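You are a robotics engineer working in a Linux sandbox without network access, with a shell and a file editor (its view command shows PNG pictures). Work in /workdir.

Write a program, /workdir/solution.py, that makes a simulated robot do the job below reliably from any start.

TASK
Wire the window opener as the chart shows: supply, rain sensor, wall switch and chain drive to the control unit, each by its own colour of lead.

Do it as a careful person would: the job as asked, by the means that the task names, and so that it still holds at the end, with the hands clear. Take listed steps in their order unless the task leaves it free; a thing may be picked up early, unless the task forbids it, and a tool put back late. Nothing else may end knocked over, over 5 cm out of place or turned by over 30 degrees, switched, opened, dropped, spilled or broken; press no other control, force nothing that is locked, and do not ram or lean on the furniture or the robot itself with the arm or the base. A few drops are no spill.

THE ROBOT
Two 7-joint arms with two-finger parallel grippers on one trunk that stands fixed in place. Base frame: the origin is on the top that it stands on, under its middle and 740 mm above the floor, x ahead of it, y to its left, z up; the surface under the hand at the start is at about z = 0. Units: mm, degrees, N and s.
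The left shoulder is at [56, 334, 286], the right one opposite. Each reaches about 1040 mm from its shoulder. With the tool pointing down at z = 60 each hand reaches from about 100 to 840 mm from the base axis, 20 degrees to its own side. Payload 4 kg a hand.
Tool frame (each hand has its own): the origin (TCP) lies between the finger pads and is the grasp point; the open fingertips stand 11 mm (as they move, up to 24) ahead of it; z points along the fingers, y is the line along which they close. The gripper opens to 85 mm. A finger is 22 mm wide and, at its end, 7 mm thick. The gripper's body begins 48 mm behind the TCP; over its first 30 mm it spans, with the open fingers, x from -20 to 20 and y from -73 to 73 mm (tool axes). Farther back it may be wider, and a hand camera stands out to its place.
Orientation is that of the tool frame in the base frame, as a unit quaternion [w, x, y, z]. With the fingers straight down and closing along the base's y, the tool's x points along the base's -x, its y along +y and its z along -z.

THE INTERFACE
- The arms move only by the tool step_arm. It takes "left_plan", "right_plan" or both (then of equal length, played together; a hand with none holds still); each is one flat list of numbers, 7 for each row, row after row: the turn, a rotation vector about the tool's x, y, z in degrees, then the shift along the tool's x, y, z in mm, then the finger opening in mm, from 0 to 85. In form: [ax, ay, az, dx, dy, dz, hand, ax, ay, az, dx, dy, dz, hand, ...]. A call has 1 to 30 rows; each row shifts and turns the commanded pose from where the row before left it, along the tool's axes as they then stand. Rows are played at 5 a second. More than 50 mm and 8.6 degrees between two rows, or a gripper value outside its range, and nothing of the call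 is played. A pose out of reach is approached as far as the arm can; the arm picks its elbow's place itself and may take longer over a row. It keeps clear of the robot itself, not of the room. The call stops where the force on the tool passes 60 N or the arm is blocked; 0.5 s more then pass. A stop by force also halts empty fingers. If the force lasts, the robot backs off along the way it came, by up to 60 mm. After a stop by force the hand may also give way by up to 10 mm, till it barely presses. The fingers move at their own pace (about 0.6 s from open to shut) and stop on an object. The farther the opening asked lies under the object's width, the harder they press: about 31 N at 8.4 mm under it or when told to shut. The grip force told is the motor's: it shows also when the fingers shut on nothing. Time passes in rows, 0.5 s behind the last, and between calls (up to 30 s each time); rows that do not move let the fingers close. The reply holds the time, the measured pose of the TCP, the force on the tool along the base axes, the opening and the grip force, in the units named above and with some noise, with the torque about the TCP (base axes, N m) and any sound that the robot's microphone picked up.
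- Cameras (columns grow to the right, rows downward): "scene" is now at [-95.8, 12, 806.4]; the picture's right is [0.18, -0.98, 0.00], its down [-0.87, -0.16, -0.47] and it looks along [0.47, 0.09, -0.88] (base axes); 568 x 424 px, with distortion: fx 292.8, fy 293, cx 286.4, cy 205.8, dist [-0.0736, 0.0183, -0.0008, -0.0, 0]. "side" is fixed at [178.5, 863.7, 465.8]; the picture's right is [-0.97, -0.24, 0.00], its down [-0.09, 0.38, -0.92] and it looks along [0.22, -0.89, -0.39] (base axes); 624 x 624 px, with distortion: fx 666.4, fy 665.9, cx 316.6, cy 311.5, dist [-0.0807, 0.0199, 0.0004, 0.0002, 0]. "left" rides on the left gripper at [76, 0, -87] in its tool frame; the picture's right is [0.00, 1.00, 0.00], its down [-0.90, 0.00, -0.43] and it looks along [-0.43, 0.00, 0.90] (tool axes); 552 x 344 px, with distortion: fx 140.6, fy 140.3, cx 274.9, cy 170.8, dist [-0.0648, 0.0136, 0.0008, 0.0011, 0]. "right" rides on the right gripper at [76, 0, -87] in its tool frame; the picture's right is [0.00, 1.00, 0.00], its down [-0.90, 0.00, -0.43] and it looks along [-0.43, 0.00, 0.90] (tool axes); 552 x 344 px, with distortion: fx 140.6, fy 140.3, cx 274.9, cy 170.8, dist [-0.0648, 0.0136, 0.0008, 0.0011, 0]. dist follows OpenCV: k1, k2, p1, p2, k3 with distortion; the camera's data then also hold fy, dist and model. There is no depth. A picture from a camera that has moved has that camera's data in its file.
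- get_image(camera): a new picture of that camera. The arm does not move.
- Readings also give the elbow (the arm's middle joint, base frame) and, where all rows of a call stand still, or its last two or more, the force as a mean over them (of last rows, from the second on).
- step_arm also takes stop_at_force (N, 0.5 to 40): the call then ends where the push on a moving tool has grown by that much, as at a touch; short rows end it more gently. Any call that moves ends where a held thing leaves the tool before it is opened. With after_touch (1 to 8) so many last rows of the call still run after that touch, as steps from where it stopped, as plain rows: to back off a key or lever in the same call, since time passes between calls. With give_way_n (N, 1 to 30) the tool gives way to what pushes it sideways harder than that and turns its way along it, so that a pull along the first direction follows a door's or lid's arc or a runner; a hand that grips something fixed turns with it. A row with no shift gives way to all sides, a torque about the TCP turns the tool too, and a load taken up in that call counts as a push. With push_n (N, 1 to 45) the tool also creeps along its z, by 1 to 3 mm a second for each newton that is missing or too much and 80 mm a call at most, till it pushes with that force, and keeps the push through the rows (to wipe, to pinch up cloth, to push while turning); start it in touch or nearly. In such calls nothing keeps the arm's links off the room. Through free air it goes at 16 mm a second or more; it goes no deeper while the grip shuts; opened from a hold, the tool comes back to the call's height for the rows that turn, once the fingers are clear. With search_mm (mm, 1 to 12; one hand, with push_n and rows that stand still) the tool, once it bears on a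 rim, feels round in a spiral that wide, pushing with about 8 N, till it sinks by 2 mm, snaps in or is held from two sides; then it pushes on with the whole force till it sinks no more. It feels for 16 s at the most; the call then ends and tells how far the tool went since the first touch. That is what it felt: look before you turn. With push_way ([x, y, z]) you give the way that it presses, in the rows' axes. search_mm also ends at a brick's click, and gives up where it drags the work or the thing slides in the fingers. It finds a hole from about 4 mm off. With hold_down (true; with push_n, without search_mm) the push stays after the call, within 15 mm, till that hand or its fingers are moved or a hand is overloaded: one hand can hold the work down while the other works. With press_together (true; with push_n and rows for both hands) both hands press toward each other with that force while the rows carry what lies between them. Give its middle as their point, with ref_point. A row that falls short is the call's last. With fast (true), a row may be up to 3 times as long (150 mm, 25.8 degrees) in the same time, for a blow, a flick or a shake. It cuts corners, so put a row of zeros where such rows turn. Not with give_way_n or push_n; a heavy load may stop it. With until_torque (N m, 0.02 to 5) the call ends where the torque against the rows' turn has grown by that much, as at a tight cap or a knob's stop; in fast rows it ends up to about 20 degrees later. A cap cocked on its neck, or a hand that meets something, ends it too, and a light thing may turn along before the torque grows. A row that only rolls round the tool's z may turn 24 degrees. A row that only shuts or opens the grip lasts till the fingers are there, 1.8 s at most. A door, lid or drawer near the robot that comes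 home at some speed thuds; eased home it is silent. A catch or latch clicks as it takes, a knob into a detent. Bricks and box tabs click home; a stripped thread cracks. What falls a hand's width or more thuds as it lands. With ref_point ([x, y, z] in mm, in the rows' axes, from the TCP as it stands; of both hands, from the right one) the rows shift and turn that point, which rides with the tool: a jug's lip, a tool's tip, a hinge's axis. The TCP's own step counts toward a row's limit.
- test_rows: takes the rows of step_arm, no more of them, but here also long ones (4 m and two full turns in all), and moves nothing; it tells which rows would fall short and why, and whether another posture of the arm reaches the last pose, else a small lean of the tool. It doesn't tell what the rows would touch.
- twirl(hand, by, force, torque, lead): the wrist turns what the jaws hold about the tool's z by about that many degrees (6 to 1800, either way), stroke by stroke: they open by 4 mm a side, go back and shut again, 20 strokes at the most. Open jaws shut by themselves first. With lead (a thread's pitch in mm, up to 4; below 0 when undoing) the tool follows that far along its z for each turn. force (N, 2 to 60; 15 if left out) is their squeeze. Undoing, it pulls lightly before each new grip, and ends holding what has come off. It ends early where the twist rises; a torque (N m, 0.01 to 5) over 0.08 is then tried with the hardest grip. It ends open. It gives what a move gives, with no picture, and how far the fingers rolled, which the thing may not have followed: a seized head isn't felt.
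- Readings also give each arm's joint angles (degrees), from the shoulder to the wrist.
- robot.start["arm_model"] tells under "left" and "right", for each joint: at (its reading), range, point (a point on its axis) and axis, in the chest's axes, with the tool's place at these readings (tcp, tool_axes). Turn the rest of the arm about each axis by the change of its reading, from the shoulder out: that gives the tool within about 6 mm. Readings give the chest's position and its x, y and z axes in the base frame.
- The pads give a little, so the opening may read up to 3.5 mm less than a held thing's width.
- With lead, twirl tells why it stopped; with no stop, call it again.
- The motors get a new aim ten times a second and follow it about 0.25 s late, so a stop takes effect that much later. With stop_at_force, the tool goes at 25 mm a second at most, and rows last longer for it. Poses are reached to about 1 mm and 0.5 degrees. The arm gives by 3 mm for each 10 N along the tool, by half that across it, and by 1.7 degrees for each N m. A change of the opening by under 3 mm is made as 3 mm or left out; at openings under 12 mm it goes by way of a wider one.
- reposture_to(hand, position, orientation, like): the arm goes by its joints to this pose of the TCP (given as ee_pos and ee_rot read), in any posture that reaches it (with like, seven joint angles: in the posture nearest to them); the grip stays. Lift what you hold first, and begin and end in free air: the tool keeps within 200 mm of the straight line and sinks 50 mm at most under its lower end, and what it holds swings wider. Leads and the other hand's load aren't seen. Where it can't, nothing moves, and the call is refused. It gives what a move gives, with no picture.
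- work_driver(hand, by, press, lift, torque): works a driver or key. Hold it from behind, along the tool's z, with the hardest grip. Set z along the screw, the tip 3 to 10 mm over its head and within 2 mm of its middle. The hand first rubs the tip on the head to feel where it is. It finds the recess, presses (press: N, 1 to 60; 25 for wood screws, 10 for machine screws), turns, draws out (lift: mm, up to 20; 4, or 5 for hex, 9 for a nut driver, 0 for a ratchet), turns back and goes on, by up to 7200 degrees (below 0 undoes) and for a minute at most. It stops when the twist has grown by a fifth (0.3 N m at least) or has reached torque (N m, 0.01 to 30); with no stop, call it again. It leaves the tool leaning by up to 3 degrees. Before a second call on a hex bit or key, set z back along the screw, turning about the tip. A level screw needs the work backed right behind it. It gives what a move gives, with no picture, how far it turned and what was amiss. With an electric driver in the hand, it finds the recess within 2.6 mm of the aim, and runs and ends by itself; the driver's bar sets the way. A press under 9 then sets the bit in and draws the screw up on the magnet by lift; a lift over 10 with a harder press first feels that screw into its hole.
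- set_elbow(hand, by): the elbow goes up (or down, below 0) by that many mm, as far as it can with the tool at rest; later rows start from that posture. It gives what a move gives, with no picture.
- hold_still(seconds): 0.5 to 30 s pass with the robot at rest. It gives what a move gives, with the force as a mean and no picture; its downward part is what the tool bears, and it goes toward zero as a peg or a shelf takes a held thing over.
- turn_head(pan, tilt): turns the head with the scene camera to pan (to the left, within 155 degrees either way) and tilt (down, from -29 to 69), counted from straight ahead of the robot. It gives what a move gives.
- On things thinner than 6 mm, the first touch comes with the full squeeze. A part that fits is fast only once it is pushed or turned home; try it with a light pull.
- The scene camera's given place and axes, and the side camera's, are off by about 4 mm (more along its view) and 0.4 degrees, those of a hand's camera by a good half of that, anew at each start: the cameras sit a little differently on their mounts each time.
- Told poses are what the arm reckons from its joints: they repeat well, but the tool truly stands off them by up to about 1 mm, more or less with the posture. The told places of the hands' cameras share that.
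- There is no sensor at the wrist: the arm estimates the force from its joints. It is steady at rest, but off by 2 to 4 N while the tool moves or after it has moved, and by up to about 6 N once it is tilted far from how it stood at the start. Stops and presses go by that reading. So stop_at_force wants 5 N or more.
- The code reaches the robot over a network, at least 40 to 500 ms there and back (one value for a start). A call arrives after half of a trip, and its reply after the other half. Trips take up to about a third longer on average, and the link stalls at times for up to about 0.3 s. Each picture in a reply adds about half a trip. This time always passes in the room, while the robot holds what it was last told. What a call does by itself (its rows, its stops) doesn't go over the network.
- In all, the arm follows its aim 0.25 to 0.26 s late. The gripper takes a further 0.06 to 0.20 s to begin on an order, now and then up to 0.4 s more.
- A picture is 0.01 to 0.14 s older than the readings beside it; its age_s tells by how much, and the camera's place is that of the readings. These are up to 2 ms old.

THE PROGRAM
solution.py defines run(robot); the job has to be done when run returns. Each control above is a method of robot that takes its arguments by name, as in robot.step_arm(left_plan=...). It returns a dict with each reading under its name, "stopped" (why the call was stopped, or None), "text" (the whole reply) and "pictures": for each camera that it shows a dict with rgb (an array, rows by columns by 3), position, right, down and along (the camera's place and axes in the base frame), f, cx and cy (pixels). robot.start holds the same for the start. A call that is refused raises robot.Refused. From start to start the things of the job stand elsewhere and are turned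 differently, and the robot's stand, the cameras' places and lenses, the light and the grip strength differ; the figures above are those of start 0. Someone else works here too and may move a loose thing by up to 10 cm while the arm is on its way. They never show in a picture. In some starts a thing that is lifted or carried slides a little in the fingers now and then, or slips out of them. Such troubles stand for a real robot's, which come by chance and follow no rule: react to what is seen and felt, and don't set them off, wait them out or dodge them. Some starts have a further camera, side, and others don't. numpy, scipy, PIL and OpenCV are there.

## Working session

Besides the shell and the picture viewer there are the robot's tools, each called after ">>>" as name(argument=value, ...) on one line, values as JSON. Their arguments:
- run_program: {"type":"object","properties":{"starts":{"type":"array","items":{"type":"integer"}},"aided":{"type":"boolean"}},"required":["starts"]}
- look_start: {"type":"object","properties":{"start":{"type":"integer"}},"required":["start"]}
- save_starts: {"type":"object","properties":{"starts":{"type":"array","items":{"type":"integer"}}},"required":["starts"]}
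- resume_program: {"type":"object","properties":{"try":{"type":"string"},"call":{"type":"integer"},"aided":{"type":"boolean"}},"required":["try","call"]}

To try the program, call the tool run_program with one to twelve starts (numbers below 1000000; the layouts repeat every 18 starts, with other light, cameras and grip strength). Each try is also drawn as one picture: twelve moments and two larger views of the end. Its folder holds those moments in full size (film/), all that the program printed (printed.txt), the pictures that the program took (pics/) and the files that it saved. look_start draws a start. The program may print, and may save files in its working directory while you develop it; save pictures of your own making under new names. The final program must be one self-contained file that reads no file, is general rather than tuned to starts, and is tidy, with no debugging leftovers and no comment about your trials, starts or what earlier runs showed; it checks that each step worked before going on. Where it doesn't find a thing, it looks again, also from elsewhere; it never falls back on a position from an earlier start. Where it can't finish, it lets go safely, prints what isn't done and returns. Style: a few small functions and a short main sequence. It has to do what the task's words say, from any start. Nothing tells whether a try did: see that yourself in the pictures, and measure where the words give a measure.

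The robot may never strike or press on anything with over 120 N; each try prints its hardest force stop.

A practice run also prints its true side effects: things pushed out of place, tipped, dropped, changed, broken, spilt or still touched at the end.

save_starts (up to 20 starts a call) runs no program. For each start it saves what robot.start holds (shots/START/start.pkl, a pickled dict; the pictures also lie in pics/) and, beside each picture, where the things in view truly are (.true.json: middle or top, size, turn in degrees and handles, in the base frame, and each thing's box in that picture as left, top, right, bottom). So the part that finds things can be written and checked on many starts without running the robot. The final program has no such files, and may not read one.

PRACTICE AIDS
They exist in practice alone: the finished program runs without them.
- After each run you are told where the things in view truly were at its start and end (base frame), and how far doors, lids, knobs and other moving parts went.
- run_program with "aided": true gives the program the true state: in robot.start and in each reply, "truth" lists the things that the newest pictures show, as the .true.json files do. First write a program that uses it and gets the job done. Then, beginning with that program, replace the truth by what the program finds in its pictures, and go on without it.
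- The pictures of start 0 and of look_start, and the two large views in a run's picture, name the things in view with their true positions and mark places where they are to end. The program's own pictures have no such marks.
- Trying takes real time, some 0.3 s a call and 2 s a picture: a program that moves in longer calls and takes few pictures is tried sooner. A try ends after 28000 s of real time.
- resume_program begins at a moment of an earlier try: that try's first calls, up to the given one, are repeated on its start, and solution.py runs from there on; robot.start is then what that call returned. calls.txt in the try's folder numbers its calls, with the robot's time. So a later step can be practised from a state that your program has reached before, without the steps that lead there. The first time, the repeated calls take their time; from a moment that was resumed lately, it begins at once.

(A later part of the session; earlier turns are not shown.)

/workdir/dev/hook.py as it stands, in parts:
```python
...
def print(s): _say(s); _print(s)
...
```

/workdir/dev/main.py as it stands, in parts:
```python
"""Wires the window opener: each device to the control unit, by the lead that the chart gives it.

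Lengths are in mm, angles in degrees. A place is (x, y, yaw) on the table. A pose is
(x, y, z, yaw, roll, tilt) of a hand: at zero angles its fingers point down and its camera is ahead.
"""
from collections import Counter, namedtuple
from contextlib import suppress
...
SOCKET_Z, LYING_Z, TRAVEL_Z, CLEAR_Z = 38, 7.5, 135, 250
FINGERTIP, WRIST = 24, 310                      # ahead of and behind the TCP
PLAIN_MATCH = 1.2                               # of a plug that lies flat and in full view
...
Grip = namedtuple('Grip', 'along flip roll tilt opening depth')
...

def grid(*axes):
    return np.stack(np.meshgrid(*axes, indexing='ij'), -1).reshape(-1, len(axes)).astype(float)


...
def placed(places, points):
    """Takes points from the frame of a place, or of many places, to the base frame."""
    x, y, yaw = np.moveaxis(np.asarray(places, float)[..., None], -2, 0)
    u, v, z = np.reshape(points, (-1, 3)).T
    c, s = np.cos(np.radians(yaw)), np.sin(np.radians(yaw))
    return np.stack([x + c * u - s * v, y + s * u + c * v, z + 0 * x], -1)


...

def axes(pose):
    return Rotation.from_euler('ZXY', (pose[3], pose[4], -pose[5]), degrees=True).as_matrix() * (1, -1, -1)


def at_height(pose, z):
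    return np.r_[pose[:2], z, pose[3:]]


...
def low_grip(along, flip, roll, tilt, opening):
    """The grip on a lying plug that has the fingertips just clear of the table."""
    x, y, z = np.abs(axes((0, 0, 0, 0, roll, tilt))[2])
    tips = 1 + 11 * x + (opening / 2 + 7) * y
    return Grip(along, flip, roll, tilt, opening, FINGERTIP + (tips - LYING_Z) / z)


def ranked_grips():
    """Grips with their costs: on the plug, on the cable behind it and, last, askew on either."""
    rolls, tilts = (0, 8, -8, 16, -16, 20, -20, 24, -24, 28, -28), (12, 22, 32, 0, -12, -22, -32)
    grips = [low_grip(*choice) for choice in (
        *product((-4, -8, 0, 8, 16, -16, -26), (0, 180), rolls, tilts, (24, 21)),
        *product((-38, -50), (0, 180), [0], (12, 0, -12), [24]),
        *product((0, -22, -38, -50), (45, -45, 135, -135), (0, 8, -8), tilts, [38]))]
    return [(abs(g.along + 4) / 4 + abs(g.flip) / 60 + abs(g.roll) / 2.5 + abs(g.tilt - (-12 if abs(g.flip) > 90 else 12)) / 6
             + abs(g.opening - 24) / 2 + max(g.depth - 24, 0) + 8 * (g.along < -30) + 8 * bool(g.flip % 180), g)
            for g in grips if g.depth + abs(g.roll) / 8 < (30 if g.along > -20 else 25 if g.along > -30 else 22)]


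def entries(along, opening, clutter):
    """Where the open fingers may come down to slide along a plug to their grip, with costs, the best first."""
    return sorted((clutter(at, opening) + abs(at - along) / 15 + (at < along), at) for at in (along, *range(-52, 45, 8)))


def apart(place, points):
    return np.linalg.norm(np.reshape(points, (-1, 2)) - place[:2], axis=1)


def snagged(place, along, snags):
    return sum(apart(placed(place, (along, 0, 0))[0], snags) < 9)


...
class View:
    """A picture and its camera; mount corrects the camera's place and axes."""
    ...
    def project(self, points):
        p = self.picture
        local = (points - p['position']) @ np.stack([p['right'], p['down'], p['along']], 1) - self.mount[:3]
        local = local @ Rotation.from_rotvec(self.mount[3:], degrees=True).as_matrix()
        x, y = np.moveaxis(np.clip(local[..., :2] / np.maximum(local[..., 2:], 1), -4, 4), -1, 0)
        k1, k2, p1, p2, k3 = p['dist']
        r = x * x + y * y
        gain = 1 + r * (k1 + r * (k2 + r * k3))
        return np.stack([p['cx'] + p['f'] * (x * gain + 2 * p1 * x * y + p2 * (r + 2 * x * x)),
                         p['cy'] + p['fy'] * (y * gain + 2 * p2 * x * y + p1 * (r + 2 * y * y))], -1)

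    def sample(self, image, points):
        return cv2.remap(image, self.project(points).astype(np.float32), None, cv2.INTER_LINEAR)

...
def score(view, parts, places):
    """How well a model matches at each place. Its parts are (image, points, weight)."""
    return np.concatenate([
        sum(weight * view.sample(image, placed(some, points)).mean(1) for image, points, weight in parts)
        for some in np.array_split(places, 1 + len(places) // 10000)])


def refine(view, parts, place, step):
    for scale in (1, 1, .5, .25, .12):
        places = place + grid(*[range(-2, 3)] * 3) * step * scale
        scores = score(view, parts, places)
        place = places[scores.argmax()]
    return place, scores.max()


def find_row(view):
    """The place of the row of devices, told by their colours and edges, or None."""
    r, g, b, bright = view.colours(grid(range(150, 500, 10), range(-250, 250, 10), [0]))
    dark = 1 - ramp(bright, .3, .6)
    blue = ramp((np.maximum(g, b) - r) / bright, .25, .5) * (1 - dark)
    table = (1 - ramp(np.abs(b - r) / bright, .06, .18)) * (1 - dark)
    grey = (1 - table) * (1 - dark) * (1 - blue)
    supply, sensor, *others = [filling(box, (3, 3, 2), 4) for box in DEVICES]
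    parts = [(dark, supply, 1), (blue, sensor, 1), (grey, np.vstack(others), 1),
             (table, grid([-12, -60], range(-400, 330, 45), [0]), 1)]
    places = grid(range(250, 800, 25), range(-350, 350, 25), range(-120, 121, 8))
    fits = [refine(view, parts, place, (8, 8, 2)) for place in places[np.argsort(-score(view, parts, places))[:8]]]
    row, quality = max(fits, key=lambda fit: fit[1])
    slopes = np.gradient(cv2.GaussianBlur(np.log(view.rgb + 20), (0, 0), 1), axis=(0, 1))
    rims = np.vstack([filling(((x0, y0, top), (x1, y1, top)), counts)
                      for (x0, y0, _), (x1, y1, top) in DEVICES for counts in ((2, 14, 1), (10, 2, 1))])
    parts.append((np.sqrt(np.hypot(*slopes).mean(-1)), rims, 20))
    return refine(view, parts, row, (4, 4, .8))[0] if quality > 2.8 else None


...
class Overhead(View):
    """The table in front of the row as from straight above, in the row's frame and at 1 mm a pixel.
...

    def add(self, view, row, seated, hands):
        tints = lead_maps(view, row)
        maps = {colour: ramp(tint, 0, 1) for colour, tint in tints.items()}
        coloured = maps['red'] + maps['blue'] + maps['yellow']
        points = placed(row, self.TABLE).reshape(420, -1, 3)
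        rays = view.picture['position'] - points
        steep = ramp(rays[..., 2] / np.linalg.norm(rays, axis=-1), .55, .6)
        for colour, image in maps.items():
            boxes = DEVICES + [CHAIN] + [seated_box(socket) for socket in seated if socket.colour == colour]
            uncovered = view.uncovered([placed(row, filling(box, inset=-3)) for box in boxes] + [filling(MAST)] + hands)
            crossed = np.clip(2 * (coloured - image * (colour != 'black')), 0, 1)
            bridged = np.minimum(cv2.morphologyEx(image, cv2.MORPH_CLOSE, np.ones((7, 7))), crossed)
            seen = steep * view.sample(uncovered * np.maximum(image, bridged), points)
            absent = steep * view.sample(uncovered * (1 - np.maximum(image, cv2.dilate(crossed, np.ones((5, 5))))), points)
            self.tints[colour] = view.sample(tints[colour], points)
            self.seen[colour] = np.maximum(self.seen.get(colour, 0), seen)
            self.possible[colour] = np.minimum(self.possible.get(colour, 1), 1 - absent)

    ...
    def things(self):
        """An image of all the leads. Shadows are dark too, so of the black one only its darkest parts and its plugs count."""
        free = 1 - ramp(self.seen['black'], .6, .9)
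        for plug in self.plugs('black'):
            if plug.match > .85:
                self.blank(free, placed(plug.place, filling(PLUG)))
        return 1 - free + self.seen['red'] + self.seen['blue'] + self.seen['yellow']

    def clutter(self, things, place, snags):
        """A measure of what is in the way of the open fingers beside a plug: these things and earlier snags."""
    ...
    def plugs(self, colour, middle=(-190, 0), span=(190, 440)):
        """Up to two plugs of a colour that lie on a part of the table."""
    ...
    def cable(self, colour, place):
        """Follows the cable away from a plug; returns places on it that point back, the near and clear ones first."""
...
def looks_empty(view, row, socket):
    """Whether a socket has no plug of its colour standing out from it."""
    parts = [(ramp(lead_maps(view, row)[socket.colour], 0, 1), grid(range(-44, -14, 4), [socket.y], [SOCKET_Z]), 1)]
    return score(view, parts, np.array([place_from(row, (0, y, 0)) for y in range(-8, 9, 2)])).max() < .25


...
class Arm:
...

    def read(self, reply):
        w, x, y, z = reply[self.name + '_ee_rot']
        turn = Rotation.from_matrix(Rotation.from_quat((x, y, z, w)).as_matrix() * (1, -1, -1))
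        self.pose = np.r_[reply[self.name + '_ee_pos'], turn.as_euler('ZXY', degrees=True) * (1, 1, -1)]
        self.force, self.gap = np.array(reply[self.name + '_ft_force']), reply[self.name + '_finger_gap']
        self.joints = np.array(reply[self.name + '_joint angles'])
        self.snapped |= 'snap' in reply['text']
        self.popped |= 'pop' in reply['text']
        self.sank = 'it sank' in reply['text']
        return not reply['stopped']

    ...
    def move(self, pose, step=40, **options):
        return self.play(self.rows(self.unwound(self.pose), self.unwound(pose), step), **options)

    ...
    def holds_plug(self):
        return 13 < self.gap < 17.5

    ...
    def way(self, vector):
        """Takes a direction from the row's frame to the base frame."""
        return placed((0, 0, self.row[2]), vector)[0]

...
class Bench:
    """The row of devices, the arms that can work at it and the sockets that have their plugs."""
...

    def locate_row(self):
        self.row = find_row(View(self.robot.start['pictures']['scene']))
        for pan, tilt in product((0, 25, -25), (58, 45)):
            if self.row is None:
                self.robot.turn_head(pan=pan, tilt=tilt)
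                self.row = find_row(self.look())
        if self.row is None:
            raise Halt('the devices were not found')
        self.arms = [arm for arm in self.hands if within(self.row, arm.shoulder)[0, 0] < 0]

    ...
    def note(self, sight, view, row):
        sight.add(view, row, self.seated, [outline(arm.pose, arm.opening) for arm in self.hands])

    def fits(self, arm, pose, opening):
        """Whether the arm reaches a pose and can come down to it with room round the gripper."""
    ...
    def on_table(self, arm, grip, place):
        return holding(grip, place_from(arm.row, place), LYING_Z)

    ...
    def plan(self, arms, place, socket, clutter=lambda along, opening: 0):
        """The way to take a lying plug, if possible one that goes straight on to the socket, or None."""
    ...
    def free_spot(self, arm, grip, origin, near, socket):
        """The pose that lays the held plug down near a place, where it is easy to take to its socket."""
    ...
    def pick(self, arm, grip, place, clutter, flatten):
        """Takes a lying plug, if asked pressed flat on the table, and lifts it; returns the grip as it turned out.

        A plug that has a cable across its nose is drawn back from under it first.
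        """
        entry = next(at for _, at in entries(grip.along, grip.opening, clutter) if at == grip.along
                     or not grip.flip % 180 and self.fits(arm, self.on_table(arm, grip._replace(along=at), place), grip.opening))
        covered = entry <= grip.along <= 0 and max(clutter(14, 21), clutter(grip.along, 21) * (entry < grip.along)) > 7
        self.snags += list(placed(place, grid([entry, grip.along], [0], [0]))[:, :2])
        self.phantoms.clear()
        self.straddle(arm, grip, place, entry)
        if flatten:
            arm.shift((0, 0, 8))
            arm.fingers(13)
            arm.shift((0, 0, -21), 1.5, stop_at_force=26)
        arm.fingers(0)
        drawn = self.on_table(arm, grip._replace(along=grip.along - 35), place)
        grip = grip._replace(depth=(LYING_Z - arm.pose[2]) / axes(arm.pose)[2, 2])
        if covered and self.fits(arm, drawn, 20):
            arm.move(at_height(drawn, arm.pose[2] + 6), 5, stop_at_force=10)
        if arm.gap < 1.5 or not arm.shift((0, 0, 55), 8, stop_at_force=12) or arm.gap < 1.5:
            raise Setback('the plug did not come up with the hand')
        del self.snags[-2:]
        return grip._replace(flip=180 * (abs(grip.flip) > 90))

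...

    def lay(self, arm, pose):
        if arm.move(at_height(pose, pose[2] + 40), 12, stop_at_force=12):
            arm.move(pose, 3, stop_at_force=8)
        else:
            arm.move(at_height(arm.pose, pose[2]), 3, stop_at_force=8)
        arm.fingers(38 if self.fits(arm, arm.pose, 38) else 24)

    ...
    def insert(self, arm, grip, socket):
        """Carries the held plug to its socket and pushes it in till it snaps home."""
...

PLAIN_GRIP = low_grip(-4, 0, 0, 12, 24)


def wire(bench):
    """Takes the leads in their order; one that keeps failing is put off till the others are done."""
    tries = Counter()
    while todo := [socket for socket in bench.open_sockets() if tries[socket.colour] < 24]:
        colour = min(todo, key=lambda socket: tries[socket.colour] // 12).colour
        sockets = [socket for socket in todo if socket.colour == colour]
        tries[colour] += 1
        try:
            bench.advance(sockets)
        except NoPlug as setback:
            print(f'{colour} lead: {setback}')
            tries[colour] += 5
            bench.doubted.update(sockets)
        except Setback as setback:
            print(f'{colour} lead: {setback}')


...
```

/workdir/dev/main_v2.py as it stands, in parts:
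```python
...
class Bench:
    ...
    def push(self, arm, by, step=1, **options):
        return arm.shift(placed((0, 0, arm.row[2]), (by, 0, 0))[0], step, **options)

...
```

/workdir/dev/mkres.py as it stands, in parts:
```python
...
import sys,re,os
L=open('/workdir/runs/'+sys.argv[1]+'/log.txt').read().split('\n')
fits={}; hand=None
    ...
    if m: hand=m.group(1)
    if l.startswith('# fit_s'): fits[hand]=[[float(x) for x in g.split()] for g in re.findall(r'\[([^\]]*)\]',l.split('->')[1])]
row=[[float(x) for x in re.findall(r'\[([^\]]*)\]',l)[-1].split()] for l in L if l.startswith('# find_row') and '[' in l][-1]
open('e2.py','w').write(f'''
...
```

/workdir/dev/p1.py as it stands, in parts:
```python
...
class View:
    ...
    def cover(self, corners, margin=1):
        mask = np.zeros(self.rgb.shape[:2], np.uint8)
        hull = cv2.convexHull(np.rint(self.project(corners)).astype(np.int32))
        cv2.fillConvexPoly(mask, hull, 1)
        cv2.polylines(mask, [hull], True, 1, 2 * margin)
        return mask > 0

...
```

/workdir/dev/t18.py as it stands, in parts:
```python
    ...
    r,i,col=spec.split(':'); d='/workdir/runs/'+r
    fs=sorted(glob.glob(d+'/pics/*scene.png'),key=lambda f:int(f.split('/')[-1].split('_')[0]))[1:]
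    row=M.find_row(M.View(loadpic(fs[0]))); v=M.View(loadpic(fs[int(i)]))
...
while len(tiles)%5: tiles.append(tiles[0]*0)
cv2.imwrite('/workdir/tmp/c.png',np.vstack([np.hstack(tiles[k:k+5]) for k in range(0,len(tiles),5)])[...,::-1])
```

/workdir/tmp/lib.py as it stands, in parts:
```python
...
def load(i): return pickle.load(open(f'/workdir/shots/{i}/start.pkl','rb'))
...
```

```bash
cd /workdir/runs/026_start122; awk '/^131 /,/^149 /' log.txt | cut -c1-250 | head -40; echo ......; awk '/^206 /,/^272 /' log.txt | cut -c1-250 | head -100
```

```text
131 t0 get_i scene red[425, 87, 38] red[425, 300, 38] blu[384, 51, 8] blu[427, 39, 37] yel[361, -142, 8] yel[408, -151, 8] bla[225, -27, 8] bla[273, -24, 8]
# plugs (red) -> ()
# plugs (blue) -> ([-52.8 34.4 -15. ] q1.14)
# plugs (yellow) -> ([-76.8 -160.3 78.1] q0.99,[-28.6 -167.8 78.1] q0.99)
# plugs (black) -> ([-166.7 -39.9 93.7] q1.15,[-214.3 -44.1 95.6] q1.06)
# open_sockets () -> (rain sensor,wall switch,SWITCH,chain drive,MOTOR)
# plan ((left,right),[-52.8 34.4 -15. ],rain sensor) -> (left,G(-4,0,r0,t12,o24,d19.7),G(-4,0,r0,t12,o24,d19.7))
132 t302 step_ l n13 [356.4 59. 134.6 -15.1 0.1 12.3] F[-1 -1 0] g29.5
133 t304 step_ l n1 [356.6 57.9 134.4 -15.1 0. 12.4] F[-1 -2 1] g29.5
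134 t0 get_i left
# plugs (black) -> ([-163.4 -53.2 92.5] q0.91)
# plugs (blue,[-52.8 34.4 -15. ],(60,60)) -> ([-63.4 35.6 -16.2] q1.30)
# clutter 16:0/0 8:1/1 0:1/1 -4:0/0 -8:0/0 -16:0/0 -26:0/0 -38:0/0 -50:0/0
# inspect (left,G(-4,0,r0,t12,o24,d19.7),[-52.8 34.4 -15. ],blue) -> ([-63.4 35.6 -16.2] q1.30,.)
# plan ((left),[-63.4 35.6 -16.2],rain sensor,.) -> (left,G(-4,0,r0,t12,o24,d19.7),G(-4,0,r0,t12,o24,d19.7))
135 t306 step_ l n1 [368. 52.4 120.6 -16.1 0.1 11.9] F[-1 -2 1] g23.7
136 t307 step_ l n1 [368.1 52.4 120.7 -16.1 0.1 11.9] F[-1 -2 1] g23.7
137 t308 step_ l n4 [369.1 52.4 65.9 -16.5 0.2 12.3] F[-1 -2 2] g23.7
138 t309 step_ l n1 [369.2 52.2 66.4 -16.5 0. 12.3] F[-1 -2 2] g23.7
139 t314 step_ l n20 [369.9 52. 27.8 -16.7 -0. 11.8] F[2 0 1] g23.7 stop_at_force
# entry -4
# straddle (left,G(-4,0,r0,t12,o24,d19.7),[-63.4 35.6 -16.2],-4) -> None
140 t315 step_ l n2 [369.8 51.9 27.7 -16.5 -0. 11.8] F[1 -1 1] g15.3 in[9.4 -0. 22.1]
141 t318 step_ l n7 [369.8 51.8 81.6 -16.5 -0. 11.7] F[0 0 -4] g15.3 in[9.3 -0.1 23. ] stop_at_force
# pick (left,G(-4,0,r0,t12,o24,d19.7),[-63.4 35.6 -16.2],.) -> G(-4,0,r0,t12,o24,d20.6)
142 t322 step_ l n12 [374.9 121.3 84.1 -7.4 -0.6 12.5] F[1 -5 -3] g15.3 in[9.5 -0.7 22.7] stop_at_force stopped in row 8 (left): force
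# plugs (black) -> ([-166.7 -39.9 93.7] q1.15,[-214.3 -44.1 95.6] q1.06)
# free_spot (left,G(-4,0,r0,t12,o24,d20.6),[-52.8 34.4 -15. ],[-110 170 0],rain sensor) -> [336.9 169.4 27.7 -0.1 0. 12. ]
143 t324 step_ l n6 [365.6 127.1 79.3 -5.9 -1.1 12.4] F[0 -8 -2] g15.3 in[9.8 -0.8 22.9] stop_at_force stopped in row 3 (left): force
144 t328 step_ l n18 [365.4 129.4 29.2 -5.8 -1. 12.5] F[0 -4 2] g15.3 in[10. -0.4 22.9] stop_at_force
145 t330 step_ l n2 [365.5 128.5 29.5 -5.8 -1. 12.5] F[-1 -1 -1] g37.9
146 t340 step_ l n28 [365. 131.1 248.7 -5.8 -1.1 12.5] F[0 -2 -1] g37.9 stop_at_force
147 t342 step_ l n10 [408.4 475.8 432.5 22.1 0.3 0.2] F[-1 -2 1] g30.0 j[-19 9 5 74 0 97 2]
blue lead: the plug slipped or its lead caught
148 t0 get_i scene red[425, 87, 37] red[425, 300, 38] blu[381, 102, 9] blu[427, 40, 38] yel[361, -142, 8] yel[408, -151, 8] bla[225, -27, 8] bla[273, -24, 8]
# plugs (red) -> ()
# plugs (blue) -> ([-48.1 87.2 -1.9] q1.08)
# plugs (yellow) -> ([-76.2 -159.6 76.9] q1.00,[-28.6 -167.7 79.4] q0.98)
# plugs (black) -> ([-166.6 -40. 92.5] q1.14,[-214.1 -44.4 95. ] q1.07)
# open_sockets () -> (rain sensor,wall switch,SWITCH,chain drive,MOTOR)
......
206 t0 get_i scene red[424, 88, 38] red[425, 300, 38] blu[427, 185, 38] blu[427, 39, 38] yel[379, 0, 8] yel[427, -9, 37] bla[225, -27, 8] bla[273, -24, 8]
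# plugs (red) -> ()
# plugs (blue) -> ()
# plugs (yellow) -> ([-57.6 -16. 34.3] q0.99)
# plugs (black) -> ([-166.7 -39.9 93.1] q1.12,[-214.1 -43.8 95. ] q1.05)
# open_sockets () -> (wall switch,chain drive,MOTOR)
# plan ((left,right),[-57.6 -16. 34.3],wall switch) -> (right,G(-8,0,r0,t12,o21,d19.7),G(-8,0,r0,t12,o21,d19.7))
207 t477 step_ r n14 [354.1 -21.9 134.3 34.3 -0.1 12. ] F[0 0 1] g30.0
208 t479 step_ r n1 [353.9 -21. 134.2 34.3 -0.1 12. ] F[0 0 2] g30.0
209 t0 get_i right
# plugs (black) -> ()
# plugs (yellow,[-57.6 -16. 34.3],(60,60)) -> ([-62.8 -16.9 39.4] q1.13)
210 t482 step_ r n6 [311.3 123.9 149.4 -0. -0.2 0. ] F[0 1 1] g30.0
211 t482 step_ r n1 [311.6 123.7 149.7 -0. -0.1 0. ] F[0 1 0] g30.0
212 t0 get_i right
# plugs (yellow,[-57.6 -16. 34.3],(60,60)) -> ([-62.6 -17.1 38.1] q1.24)
# clutter 16:14/14 8:15/15 0:15/15 -4:16/16 -8:16/16 -16:11/15 -26:13/15 -38:15/15 -50:14/15
# inspect (right,G(-8,0,r0,t12,o21,d19.7),[-57.6 -16. 34.3],yellow) -> ([-62.6 -17.1 38.1] q1.24,.)
# plan ((right),[-62.6 -17.1 38.1],wall switch,.) -> (right,G(-8,0,r0,t12,o24,d19.7),G(-8,0,r0,t12,o24,d19.7))
213 t485 step_ r n6 [357.3 -17.5 119.9 38.1 0.3 12.2] F[0 1 2] g23.9
214 t486 step_ r n1 [357.4 -17.3 119.6 37.8 0.2 11.9] F[1 1 2] g23.9
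215 t487 step_ r n4 [358.2 -17.8 66.1 38.4 -0.1 12.1] F[1 2 0] g23.9
216 t488 step_ r n1 [357.9 -17.4 67. 38.4 -0.1 12.2] F[1 1 1] g23.9
217 t493 step_ r n21 [358.1 -17.5 26.1 37.9 -0.1 12.1] F[0 1 1] g23.9 stop_at_force
218 t494 step_ r n4 [367.6 -9.6 26. 37.9 0.2 11.7] F[0 1 0] g23.9 stop_at_force
# entry -20
# straddle (right,G(-8,0,r0,t12,o24,d19.7),[-62.6 -17.1 38.1],-20) -> None
219 t495 step_ r n2 [367.8 -9.9 26.2 37.8 0.2 11.8] F[1 0 2] g15.3 in[13.8 0.2 21.5]
220 t498 step_ r n8 [339.2 -31.9 31.6 38.3 0.1 11.8] F[0 2 1] g15.3 in[13.4 0. 21.8] stop_at_force
221 t500 step_ r n7 [338.8 -31.9 87. 38.3 -0.1 12.1] F[1 2 1] g15.3 in[13.5 0.2 22.3] stop_at_force
# pick (right,G(-8,0,r0,t12,o24,d19.7),[-62.6 -17.1 38.1],.) -> G(-8,0,r0,t12,o24,d19.1)
222 t506 step_ r n11 [374.8 -149.9 82.3 -0.2 -0.1 11.9] F[0 2 1] g14.8 in[13. -0. 21.5] stop_at_force
223 t507 step_ r n3 [374.6 -150.4 56.1 0.3 -0.1 11.8] F[-1 2 1] g14.8 in[13.3 -0.3 21.3]
224 t508 step_ r n2 [394.6 -150.9 56.6 -0.1 0. 11.9] F[0 3 2] g14.8 in[13.2 0.1 21.8] stop_at_force
225 t509 step_ r n1 [394.2 -150.9 56.6 -0.1 -0.1 11.9] F[0 3 2] g14.8 in[13.6 0. 21.9]
226 t514 step_ r n23 [403.6 -150.3 56.4 0.3 -0.3 11.9] F[0 2 1] g14.8 in[13.2 -0.3 21.6] stop_at_force stopped in row 19 (right): force
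227 t515 step_ r n5 [403.7 -150.1 56.4 -0.2 0.3 11.7] F[-8 4 2] g14.8 in[13.2 -0.1 21.5]
228 t517 step_ r n5 [403.9 -150.2 56.4 0.1 -0. 11.7] F[-13 3 3] g14.8 in[14. -0.2 21.7]
229 t518 step_ r n5 [404.7 -150. 56.8 -0. -0.2 11.5] F[-19 1 5] g14.8 in[13.2 -0.1 21.9]
230 t520 step_ r n5 [405.3 -150.3 56.7 0.1 -0.1 11.3] F[-24 3 4] g14.8 in[13.7 -0.3 21.8]
231 t522 step_ r n5 [406.5 -150.6 56.2 0. 0.1 12. ] F[-26 3 1] g14.8 in[13.3 -0.6 21.5]
232 t523 step_ r n5 [407.2 -150.2 56.4 0.1 -0.1 11.7] F[-33 2 4] g14.8 in[13.7 -0.2 21.6]
233 t525 step_ r n5 [410. -150.2 56.3 -0.1 -0.3 11.4] F[-35 2 3] g15.3 in[11.1 -0.3 20.9]
234 t527 step_ r n5 [413.5 -150.2 56.2 0.2 -0. 11.9] F[-34 3 1] g15.3 in[7.5 -0.2 20.2]
235 t528 step_ r n5 [417.4 -150.1 56.3 -0.2 -0.1 11.9] F[-35 4 1] g15.3 in[3.7 -0.2 19.5]
236 t530 step_ r n6 [416.7 -149.7 55.4 -1. 0.2 13.4] F[-5 0 -9] g14.8 in[3.8 0.2 19.8]
# press (right,[413.3 -150.3 56.7 -0. 0. 12. ],[-0.9 2. 0.8]) -> 34.401438461458596
237 t532 step_ r n2 [416.5 -149.8 55.4 -1. 0.2 13.3] F[-1 2 1] g22.0
238 t533 step_ r n6 [394.9 -148.5 60.1 0.1 0.9 14. ] F[-1 1 1] g22.0 stop_at_force
239 t534 step_ r n1 [395.2 -148.5 60.1 -0. 0.9 13.9] F[-1 1 1] g22.0
240 t535 step_ r n2 [388. -150.9 54.4 -0.2 -0.4 11.8] F[-1 1 1] g22.0 stop_at_force
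241 t536 step_ r n1 [388.1 -150.8 54.5 -0.2 -0.4 11.8] F[-1 1 1] g22.0
242 t537 step_ r n2 [387.8 -150.6 54.6 0.1 -0.4 11.8] F[-1 2 2] g7.1 in[32. -0.7 23.7]
243 t539 step_ r n5 [387.9 -150.8 54.1 -0.1 -0.1 11.5] F[-9 2 3] g7.1 in[32.2 -0.9 23. ]
244 t541 step_ r n5 [387.4 -151.1 53.9 0.2 -0.3 11.4] F[-15 4 4] g7.1 in[32.7 -0. 22.8]
245 t542 step_ r n5 [387.5 -151.1 53.7 0.1 -0.1 11.4] F[-20 3 4] g7.1 in[32.5 -0.1 23.6]
246 t544 step_ r n5 [387.6 -151.1 53.5 0.3 -0.1 11.6] F[-27 4 3] g7.1 in[32.3 0.1 23.5]
247 t546 step_ r n5 [388.3 -151. 53.4 -0. -0.3 11.8] F[-31 3 2] g7.6 in[31.8 -0.1 22.4]
248 t547 step_ r n5 [390.4 -151.3 53.2 -0.1 0. 11.8] F[-34 4 5] g8.0 in[30.8 -0.4 22. ]
249 t549 step_ r n5 [392.2 -151.4 53.7 -0.2 -0.1 11.7] F[-37 3 2] g8.4 in[28.9 -0.6 22. ]
250 t550 step_ r n5 [392.5 -151.5 53.6 0.3 -0.1 11.5] F[-42 3 2] g8.4 in[28.7 -0.4 21.8]
251 t552 step_ r n5 [392.7 -151.6 53.7 0.2 -0.3 11.2] F[-46 6 3] g8.4 in[28.6 -0.6 21.7]
252 t554 step_ r n5 [393. -151.7 53.4 -0.1 -0.6 11.1] F[-47 10 2] g8.4 in[28.4 -0.9 21.3]
253 t556 step_ r n8 [391.8 -149.4 54. -1.1 0.6 14.1] F[-19 0 -4] g8.4 in[28.5 0.1 22.7]
# press (right,[396.8 -150.3 54.6 -0. 0. 12. ],[-0.6 2.2 1.5]) -> 46.60556055780788
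# press_from_behind (right,G(-8,0,r0,t12,o24,d19.1),wall switch) -> 46.60556055780788
254 t559 step_ r n12 [384.8 -148.8 55.8 -2.1 1.6 17.2] F[28 -7 -13] g6.9 in[33.4 0.2 28. ]
# plugs (black) -> ([-166.7 -39.9 93.1] q1.12,[-214.1 -43.8 95. ] q1.05)
# free_spot (right,G(-8,0,r0,t12,o24,d19.1),[-57.6 -16. 34.3],[-110 -165 0],wall switch) -> [332.3 -150.3 26.2 -0. 0. 12. ]
255 t562 step_ r n5 [318.1 -148.5 69.6 0.7 0.2 11. ] F[1 2 1] g4.1 in[36. 2.1 29. ] stop_at_force
256 t566 step_ r n16 [332.1 -149.7 27.2 0.3 -0.1 11.5] F[0 2 1] g4.1 in[37.2 0.5 27.2] stop_at_force
257 t567 step_ r n2 [332. -149.7 27.2 0.3 -0.1 12. ] F[1 1 3] g37.9
258 t576 step_ r n28 [333.7 -149.3 251. 0.3 -0. 12. ] F[0 0 0] g37.9 stop_at_force
259 t579 step_ r n10 [410.9 -477.2 429.3 -22.3 -0.2 -0.2] F[0 1 1] g30.0 j[14 11 48 75 -8 98 10]
260 t582 repos r n0 [411.1 -477.7 430.3 -22.1 -0.2 0.3] F[-2 2 1] g30.0 j[-19 9 5 74 -1 97 2]
yellow lead: the plug did not snap in
261 t587 step_ l n18 [387.6 -149.1 133.3 -0. -0.1 11.8] F[-1 -1 0] g30.0
262 t589 step_ l n2 [387.5 -149.1 133.3 -0. -0.1 11.8] F[-1 -1 0] g22.0
263 t593 step_ l n16 [389.6 -150.8 55.2 -0.1 0.4 12.1] F[0 -1 1] g22.0 stop_at_force
264 t594 step_ l n1 [389.6 -150.7 55.1 -0.1 0.2 12.1] F[0 -1 1] g22.0
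265 t595 step_ l n2 [389.6 -150.7 55.1 -0.1 0.2 12.1] F[0 -1 1] g0.0 in[-28. -81.5 41.5]
266 t596 step_ l n1 [389.6 -150.7 55.1 -0.1 0.2 12.1] F[0 -1 1] g0.0 in[-28. -81.5 41.5]
# press (left,[397.3 -150.7 54.6 -0.1 0. 12. ],[-0.4 -1.1 0.9]) -> 0
# press_from_behind (left,G(-4,0,r0,t12,o24,d19.7),wall switch) -> 0
267 t597 step_ l n2 [389.6 -150.7 55.1 0. 0.3 12.1] F[0 -1 1] g23.9
268 t599 step_ l n6 [352.9 -150.7 55.1 0. 0.3 12.1] F[3 -1 1] g23.9 stop_at_force
269 t607 step_ l n25 [352.4 -151.8 250.1 -0.1 0.4 12.1] F[1 -3 -1] g23.9 stop_at_force
270 t611 step_ l n17 [408.9 476.8 429.5 22. 0. 0.4] F[1 -1 0] g30.0 j[-24 9 -1 74 0 96 1]
# recheck (wall switch) -> None
271 t0 get_i scene red[424, 88, 38] red[425, 300, 38] blu[427, 185, 38] blu[427, 39, 38] yel[371, -70, 8] yel[427, -9, 38] bla[225, -27, 8] bla[270, -26, 8]
# plugs (red) -> ()
# plugs (blue) -> ()
# plugs (yellow) -> ([-65.8 -86.9 35.7] q1.06)
# plugs (black) -> ([-169.1 -42.4 78.1] q1.08,[-214.3 -43.9 95.6] q1.04)
# open_sockets () -> (wall switch,chain drive,MOTOR)
# plan ((left,right),[-65.8 -86.9 35.7],wall switch) -> (right,G(-4,0,r0,t12,o24,d19.7),G(-4,0,r0,t12,o24,d19.7))
272 t616 step_ r n13 [343.8 -91.7 136.7 35.6 0.5 12.1] F[0 2 2] g30.0
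```

```bash
cd /workdir; ls runs/026_start112/pics | head -8; python3 - <<'E'
import glob,json,numpy as np,cv2,sys,re
sys.path.insert(0,'dev')
from main import *
tiles=[]
for s in range(106,124):
    d=glob.glob(f'runs/02[46]_start{s}')[0]
    L=open(d+'/log.txt').read().split('\n')
    row=[[float(x) for x in re.findall(r'\[([^\]]*)\]',l)[-1].split()] for l in L if l.startswith('# find_row') and '[' in l][-1]
    f=sorted(glob.glob(d+'/pics/*scene.png'))[-1]
    j=json.load(open(f[:-4]+'.json')); im=cv2.imread(f)
    j['rgb']=im
    for k in ('position','right','down','along'): j[k]=np.array(j[k])
    v=View(j)
    zs=np.linspace(420,120,220); ys=np.linspace(220,-220,320)
    P=np.array([[ (200+ (z-120)*.27,y,z) for y in ys] for z in zs])
    t=v.sample(im,placed(row,P).reshape(220,320,3))
    cv2.putText(t,str(s),(2,14),0,.5,(0,0,255),1)
    tiles.append(t)
cv2.imwrite('tmp/c.png',np.vstack([np.hstack(tiles[i:i+6]) for i in range(0,18,6)]))
E
```

```text
000_left.json
000_left.png
000_right.json
000_right.png
000_scene.json
000_scene.png
000_side.json
000_side.png
```

View /workdir/tmp/c.png

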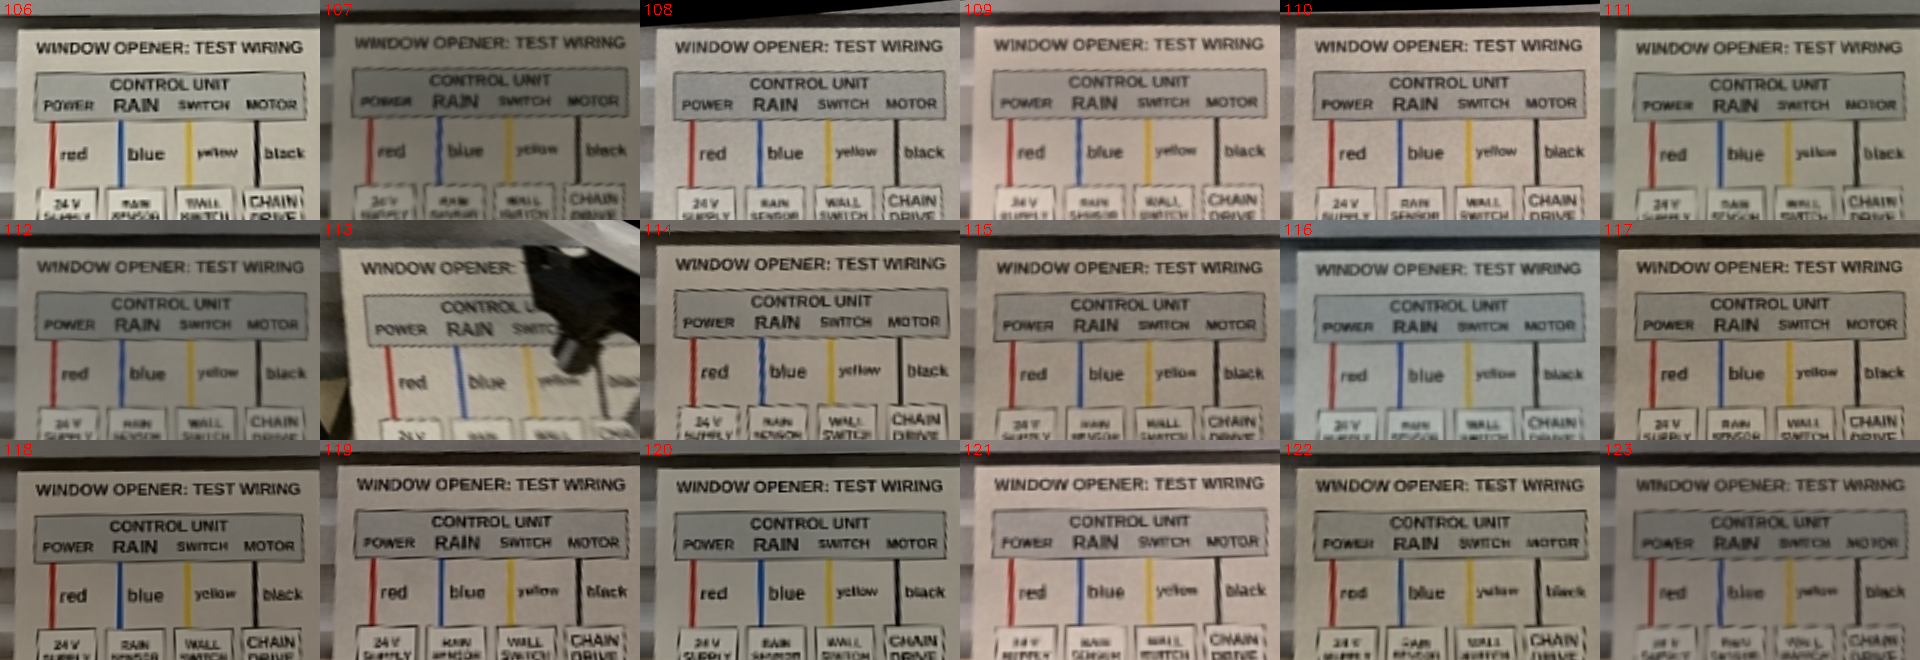

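```bash
cd /workdir/dev; awk 'length>120{print FNR": "length": "$0}' main.py | cut -c1-200; python3 -m pyflakes main.py 2>&1 | head; python3 - <<'E'
import ast
t=ast.parse(open('main.py').read())
for n in ast.walk(t):
    if isinstance(n,(ast.FunctionDef,ast.ClassDef)) and not ast.get_docstring(n): print(n.name,n.end_lineno-n.lineno+1,end='; ')
print()
print(sorted([(n.end_lineno-n.lineno+1,n.name) for n in ast.walk(t) if isinstance(n,ast.FunctionDef)])[::-1][:14])
E
```

```text
130: 126:     return [(abs(g.along + 4) / 4 + abs(g.flip) / 60 + abs(g.roll) / 2.5 + abs(g.tilt - (-12 if abs(g.flip) > 90 else 12)) / 6
137: 121:     return sorted((clutter(at, opening) + abs(at - along) / 15 + (at < along), at) for at in (along, *range(-52, 45, 8)))
318: 123:             absent = steep * view.sample(uncovered * (1 - np.maximum(image, cv2.dilate(crossed, np.ones((5, 5))))), points)
327: 126:         """An image of all the leads. Shadows are dark too, so of the black one only its darkest parts and its plugs count."""
341: 125:             seen = self.sample(things, placed(place, grid(np.arange(-14, 14.5, 2) + along, np.r_[sides, -sides], [0]))[None])
352: 122:         parts = [(image, body, 1), (image, tail, .4), (image, grid([18, 22], [-6, 0, 6], [0]), -.5), (image, beside, -.5)]
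359: 140:             place, match = max((refine(self, parts, place, (1.5, 1.5, 5)) for place in places[np.argsort(-score(self, parts, places))[:8]]),
368: 127:         ridges = cv2.morphologyEx(self.tints[colour], cv2.MORPH_TOPHAT, cv2.getStructuringElement(cv2.MORPH_ELLIPSE, (19, 19)))
381: 126:         return spots[np.argsort(.02 * np.arange(len(spots)) + 2 * score(self, beside, spots) - .2 * score(self, line, spots))]
436: 122:         return [[*Rotation.from_matrix(axes(a).T @ axes(b)).as_rotvec(degrees=True), *(b - a)[:3] @ axes(a), self.opening]
467: 125:         """Lifts the empty hand clear. If a lead catches on a finger, the hand gives it slack, opens wider and tries anew."""
536: 131:             homes = [np.r_[placed((*arm.shoulder[:2], yaw), (380, 0, 430))[0], yaw, 0, 0] for yaw in (22 * outward, -22 * outward)]
618: 130:         spots = near + np.vstack([grid(range(-210, 121, 15), range(-180, 181, 15), [-near[2] * turn]) for turn in (0, .3, .6, 1)])
622: 122:         others = [plug.place[:2] for plugs in self.plugs.values() for plug in plugs if apart(plug.place, origin[:2]) > 12]
681: 129:                      or not grip.flip % 180 and self.fits(arm, self.on_table(arm, grip._replace(along=at), place), grip.opening))
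706: 126:             if not snagged(spot, 0, self.snags) and self.fits(arm, start, grip.opening) and self.fits(arm, end, grip.opening):
721: 128:         """Pushes on, square and yielding sideways, till the plug snaps home or will go no farther; returns the hardest push."""
749: 129:         if not (arm.move(at_height(before, before[2] + 25), 12, stop_at_force=15) and arm.move(before, 10) and arm.holds_plug()):
777: 127:         grip = self.pick(arm, way.grip, place, clutter, flatten=way.onward and (match < PLAIN_MATCH or socket in self.refused))
796: 125:         The plug nearer the row goes first, and to the socket farther from its mate, so that the mate isn't dragged under it.
848: 132:             count = sum(plug.match > .8 for plug in self.plugs[socket.colour]) + sum(s.colour == socket.colour for s in self.seated)
python3.13: No module named pyflakes
grid 2; filling 2; wrap 2; place_from 2; seated_box 2; axes 2; at_height 2; apart 2; snagged 2; intrusion 2; ramp 2; refine 6; run 12; __init__ 3; project 10; sample 2; misses 7; __init__ 2; project 2; add 17; lead 2; __init__ 7; read 10; reaches 3; rows 5; shift 2; move 2; pause 2; fingers 3; holds_plug 2; reposture 7; look_from 4; __init__ 6; look 2; locate_row 9; measure_row 4; note 2; on_table 2; lay 6; measure 4; real 2; 
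[(24, 'pick'), (22, 'handle'), (20, 'fit_sockets'), (19, 'plugs'), (19, 'insert'), (19, 'choose'), (18, 'open_sockets'), (18, 'free_spot'), (18, 'find_row'), (17, 'add'), (16, 'survey'), (16, 'plan'), (16, 'lead_maps'), (16, 'inspect')]
```

```bash
cd /workdir/dev; python3 - <<'E'
s=open('main.py').read()
def R(a,b):
    global s
    assert s.count(a)==1,(s.count(a),a)
    s=s.replace(a,b)

R('''"""Wires the window opener: each device to the control unit, by the lead that the chart gives it.

''','''"""Wires the window opener: each device to the control unit, by the lead that the chart gives it.

The head's camera finds the row of devices and the loose plugs, and the hands' cameras measure them closely.
Each plug is taken from above, carried to its socket and pushed in till it is heard to snap home.

''')
R('''def grid(*axes):
    return np.stack(np.meshgrid(*axes, indexing='ij'), -1).reshape(-1, len(axes)).astype(float)
''','''def grid(*ranges):
    return np.stack(np.meshgrid(*ranges, indexing='ij'), -1).reshape(-1, len(ranges)).astype(float)
''')
R('''def axes(pose):
''','''def axes(pose):
    """The tool's axes, as columns."""
''')
R('''    return Grip(along, flip, roll, tilt, opening, FINGERTIP + (tips - LYING_Z) / z)


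def ranked_grips():
    """Grips with their costs: on the plug, on the cable behind it and, last, askew on either."""
''','''    return Grip(along, flip, roll, tilt, opening, FINGERTIP + (tips - LYING_Z) / z)


PLAIN_GRIP = low_grip(-4, 0, 0, 12, 24)


def awkwardness(grip):
    """How far a grip departs from the plain one."""
    lean = -12 if abs(grip.flip) > 90 else 12
    return (abs(grip.along + 4) / 4 + abs(grip.flip) / 60 + abs(grip.roll) / 2.5 + abs(grip.tilt - lean) / 6
            + abs(grip.opening - 24) / 2 + max(grip.depth - 24, 0) + 8 * (grip.along < -30) + 8 * bool(grip.flip % 180))


def ranked_grips():
    """Grips with their costs: on the plug, on the cable behind it and, last, askew on either."""
''')
R('''    return [(abs(g.along + 4) / 4 + abs(g.flip) / 60 + abs(g.roll) / 2.5 + abs(g.tilt - (-12 if abs(g.flip) > 90 else 12)) / 6
             + abs(g.opening - 24) / 2 + max(g.depth - 24, 0) + 8 * (g.along < -30) + 8 * bool(g.flip % 180), g)
            for g in grips if g.depth + abs(g.roll) / 8 < (30 if g.along > -20 else 25 if g.along > -30 else 22)]
''','''    return [(awkwardness(grip), grip) for grip in grips
            if grip.depth + abs(grip.roll) / 8 < (30 if grip.along > -20 else 25 if grip.along > -30 else 22)]
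''')
R('''PLAIN_GRIP = low_grip(-4, 0, 0, 12, 24)


def wire(''','''def wire(''')
R('''    return sorted((clutter(at, opening) + abs(at - along) / 15 + (at < along), at) for at in (along, *range(-52, 45, 8)))
''','''    return sorted((clutter(at, opening) + abs(at - along) / 15 + (at < along), at)
                  for at in (along, *range(-52, 45, 8)))
''')
R('''def snagged(place, along, snags):
''','''def snagged(place, along, snags):
    """How many grips have failed at this part of a plug."""
''')
R('''def refine(view, parts, place, step):
    for scale in (1, 1, .5, .25, .12):
        places = place + grid(*[range(-2, 3)] * 3) * step * scale
        scores = score(view, parts, places)
        place = places[scores.argmax()]
    return place, scores.max()
''','''def refine(view, parts, place, step):
    """The place nearby where a model matches best, and its score."""
    for scale in (1, 1, .5, .25, .12):
        places = place + grid(*[range(-2, 3)] * 3) * step * scale
        scores = score(view, parts, places)
        place = places[scores.argmax()]
    return place, scores.max()


def best_match(view, parts, places, step):
    """Refines the most promising of these places; returns the best and its score."""
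    promising = places[np.argsort(-score(view, parts, places))[:8]]
    return max((refine(view, parts, place, step) for place in promising), key=lambda fit: fit[1])
''')
R('''    fits = [refine(view, parts, place, (8, 8, 2)) for place in places[np.argsort(-score(view, parts, places))[:8]]]
    row, quality = max(fits, key=lambda fit: fit[1])
''','''    row, quality = best_match(view, parts, places, (8, 8, 2))
''')
R('''            place, match = max((refine(self, parts, place, (1.5, 1.5, 5)) for place in places[np.argsort(-score(self, parts, places))[:8]]),
                               key=lambda fit: fit[1])
''','''            place, match = best_match(self, parts, places, (1.5, 1.5, 5))
''')
R('''    def add(self, view, row, seated, hands):
''','''    def add(self, view, row, seated, hands):
        """Takes in a view, less what the devices, the seated plugs and the hands cover."""
''')
R('''            absent = steep * view.sample(uncovered * (1 - np.maximum(image, cv2.dilate(crossed, np.ones((5, 5))))), points)
''','''            bare = 1 - np.maximum(image, cv2.dilate(crossed, np.ones((5, 5))))
            absent = steep * view.sample(uncovered * bare, points)
''')
R('''        """An image of all the leads. Shadows are dark too, so of the black one only its darkest parts and its plugs count."""
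''','''        """An image of all the leads. As shadows are dark too, only the black one's plugs and darkest parts count."""
''')
R('''            seen = self.sample(things, placed(place, grid(np.arange(-14, 14.5, 2) + along, np.r_[sides, -sides], [0]))[None])
''','''            footprint = grid(np.arange(-14, 14.5, 2) + along, np.r_[sides, -sides], [0])
            seen = self.sample(things, placed(place, footprint)[None])
''')
R('''        parts = [(image, body, 1), (image, tail, .4), (image, grid([18, 22], [-6, 0, 6], [0]), -.5), (image, beside, -.5)]
''','''        ahead = grid([18, 22], [-6, 0, 6], [0])
        parts = [(image, body, 1), (image, tail, .4), (image, ahead, -.5), (image, beside, -.5)]
''')
R('''        ridges = cv2.morphologyEx(self.tints[colour], cv2.MORPH_TOPHAT, cv2.getStructuringElement(cv2.MORPH_ELLIPSE, (19, 19)))
''','''        disc = cv2.getStructuringElement(cv2.MORPH_ELLIPSE, (19, 19))
        ridges = cv2.morphologyEx(self.tints[colour], cv2.MORPH_TOPHAT, disc)
''')
R('''        return spots[np.argsort(.02 * np.arange(len(spots)) + 2 * score(self, beside, spots) - .2 * score(self, line, spots))]
''','''        costs = .02 * np.arange(len(spots)) + 2 * score(self, beside, spots) - .2 * score(self, line, spots)
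        return spots[np.argsort(costs)]
''')
R('''    def read(self, reply):
''','''    def read(self, reply):
        """Takes in a reply; tells whether the call ran to its end."""
''')
R('''        return [[*Rotation.from_matrix(axes(a).T @ axes(b)).as_rotvec(degrees=True), *(b - a)[:3] @ axes(a), self.opening]
                for a, b in zip(poses, poses[1:])]
''','''        return [[*Rotation.from_matrix(axes(a).T @ axes(b)).as_rotvec(degrees=True),
                 *(b - a)[:3] @ axes(a), self.opening] for a, b in zip(poses, poses[1:])]
''')
R('''        """Lifts the empty hand clear. If a lead catches on a finger, the hand gives it slack, opens wider and tries anew."""
''','''        """Lifts the empty hand clear. If a lead catches on a finger, it gives slack, opens wider and tries anew."""
''')
R('''    def locate_row(self):
''','''    def locate_row(self):
        """Finds the devices, looking round if need be, and the arms that stand in front of their sockets."""
''')
R('''            homes = [np.r_[placed((*arm.shoulder[:2], yaw), (380, 0, 430))[0], yaw, 0, 0] for yaw in (22 * outward, -22 * outward)]
''','''            homes = [np.r_[placed((*arm.shoulder[:2], yaw), (380, 0, 430))[0], yaw, 0, 0]
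                     for yaw in (22 * outward, -22 * outward)]
''')
R('''        spots = near + np.vstack([grid(range(-210, 121, 15), range(-180, 181, 15), [-near[2] * turn]) for turn in (0, .3, .6, 1)])
''','''        spots = near + np.vstack([grid(range(-210, 121, 15), range(-180, 181, 15), [-near[2] * turn])
                                  for turn in (0, .3, .6, 1)])
''')
R('''        others = [plug.place[:2] for plugs in self.plugs.values() for plug in plugs if apart(plug.place, origin[:2]) > 12]
''','''        others = [place[:2] for plugs in self.plugs.values() for place, _ in plugs if apart(place, origin[:2]) > 12]
''')
R('''        entry = next(at for _, at in entries(grip.along, grip.opening, clutter) if at == grip.along
                     or not grip.flip % 180 and self.fits(arm, self.on_table(arm, grip._replace(along=at), place), grip.opening))
''','''        entry = next(at for _, at in entries(grip.along, grip.opening, clutter)
                     if at == grip.along or not grip.flip % 180
                     and self.fits(arm, self.on_table(arm, grip._replace(along=at), place), grip.opening))
''')
R('''            if not snagged(spot, 0, self.snags) and self.fits(arm, start, grip.opening) and self.fits(arm, end, grip.opening):
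''','''            if not snagged(spot, 0, self.snags) and all(self.fits(arm, pose, grip.opening) for pose in (start, end)):
''')
R('''    def lay(self, arm, pose):
''','''    def lay(self, arm, pose):
        """Lays the held plug down at a pose, or short of it if its lead holds it back."""
''')
R('''        """Pushes on, square and yielding sideways, till the plug snaps home or will go no farther; returns the hardest push."""
''','''        """Pushes on, square and yielding sideways, till the plug snaps home or sticks; returns the hardest push."""
''')
R('''        if not (arm.move(at_height(before, before[2] + 25), 12, stop_at_force=15) and arm.move(before, 10) and arm.holds_plug()):
''','''        if not (arm.move(at_height(before, before[2] + 25), 12, stop_at_force=15)
                and arm.move(before, 10) and arm.holds_plug()):
''')
R('''        grip = self.pick(arm, way.grip, place, clutter, flatten=way.onward and (match < PLAIN_MATCH or socket in self.refused))
''','''        askew = match < PLAIN_MATCH or socket in self.refused
        grip = self.pick(arm, way.grip, place, clutter, flatten=way.onward and askew)
''')
R('''        The plug nearer the row goes first, and to the socket farther from its mate, so that the mate isn't dragged under it.
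''','''        The plug nearer the row goes first, and to the socket farther from its mate, so that the mate
        isn't dragged under it.
''')
R('''            count = sum(plug.match > .8 for plug in self.plugs[socket.colour]) + sum(s.colour == socket.colour for s in self.seated)
            if count > 2 and looks_empty(view, self.row, socket):
''','''            loose = sum(plug.match > .8 for plug in self.plugs[socket.colour])
            plugged = sum(other.colour == socket.colour for other in self.seated)
            if loose + plugged > 2 and looks_empty(view, self.row, socket):
''')
open('main.py','w').write(s)
E
awk 'length>120{print FNR": "length}' main.py; wc -l main.py; grep -n -i "truth\|open(\|start [0-9]\|trial\|debug" main.py
cat > t20.py <<'E'
import sys,pickle,numpy as np,importlib
sys.path.insert(0,'.')
import main as A, main_v10 as B
ga,gb=A.ranked_grips(),B.ranked_grips()
print(len(ga),len(gb),max(abs(a[0]-b[0]) for a,b in zip(ga,gb)),all(tuple(a[1])==tuple(b[1]) for a,b in zip(ga,gb)))
for st in (0,5,7):
    S=pickle.load(open(f'/workdir/shots/{st}/start.pkl','rb'))
    out=[]
    for M in (A,B):
        class R: pass
        r=R(); r.start=S; b=M.Bench(r)
        v=M.View(S['pictures']['scene']); row=M.find_row(v); b.row=row
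        for a in b.hands: a.row=row
        b.sight=M.Overhead(); b.note(b.sight,v,row); b.plugs={c:b.sight.plugs(c) for c in b.sight.seen}
        c=next(c for c in b.plugs if b.plugs[c]); p=b.plugs[c][0].place; sk=next(s for s in M.SOCKETS if s.colour==c)
        cl=b.sight.clutter(b.sight.things(),p,[])
        w=b.plan(b.arms,p,sk,cl)
        out.append(np.r_[row,np.concatenate([q.place for ps in b.plugs.values() for q in ps]),b.sight.cable(c,p).ravel(),cl(0,24),tuple(w.grip),b.free_spot(w.arm,w.grip,p,p,sk)])
    print(st,len(out[0]),np.abs(out[0]-out[1]).max())
E
python3 t20.py
```

```text
918 main.py
1208 1208 0.0 True
0 70 0.0
5 70 0.0
7 70 0.0
```

```bash
cd /workdir/dev; cp main.py main_v11.py; cp main.py ../solution.py; cd ..; python3 -c "import solution; print(solution.run)"; md5sum solution.py
```

```text
<function run at 0x7f5dc4ab36a0>
b3092916fbdbae070c825e83bceeab47  solution.py
```

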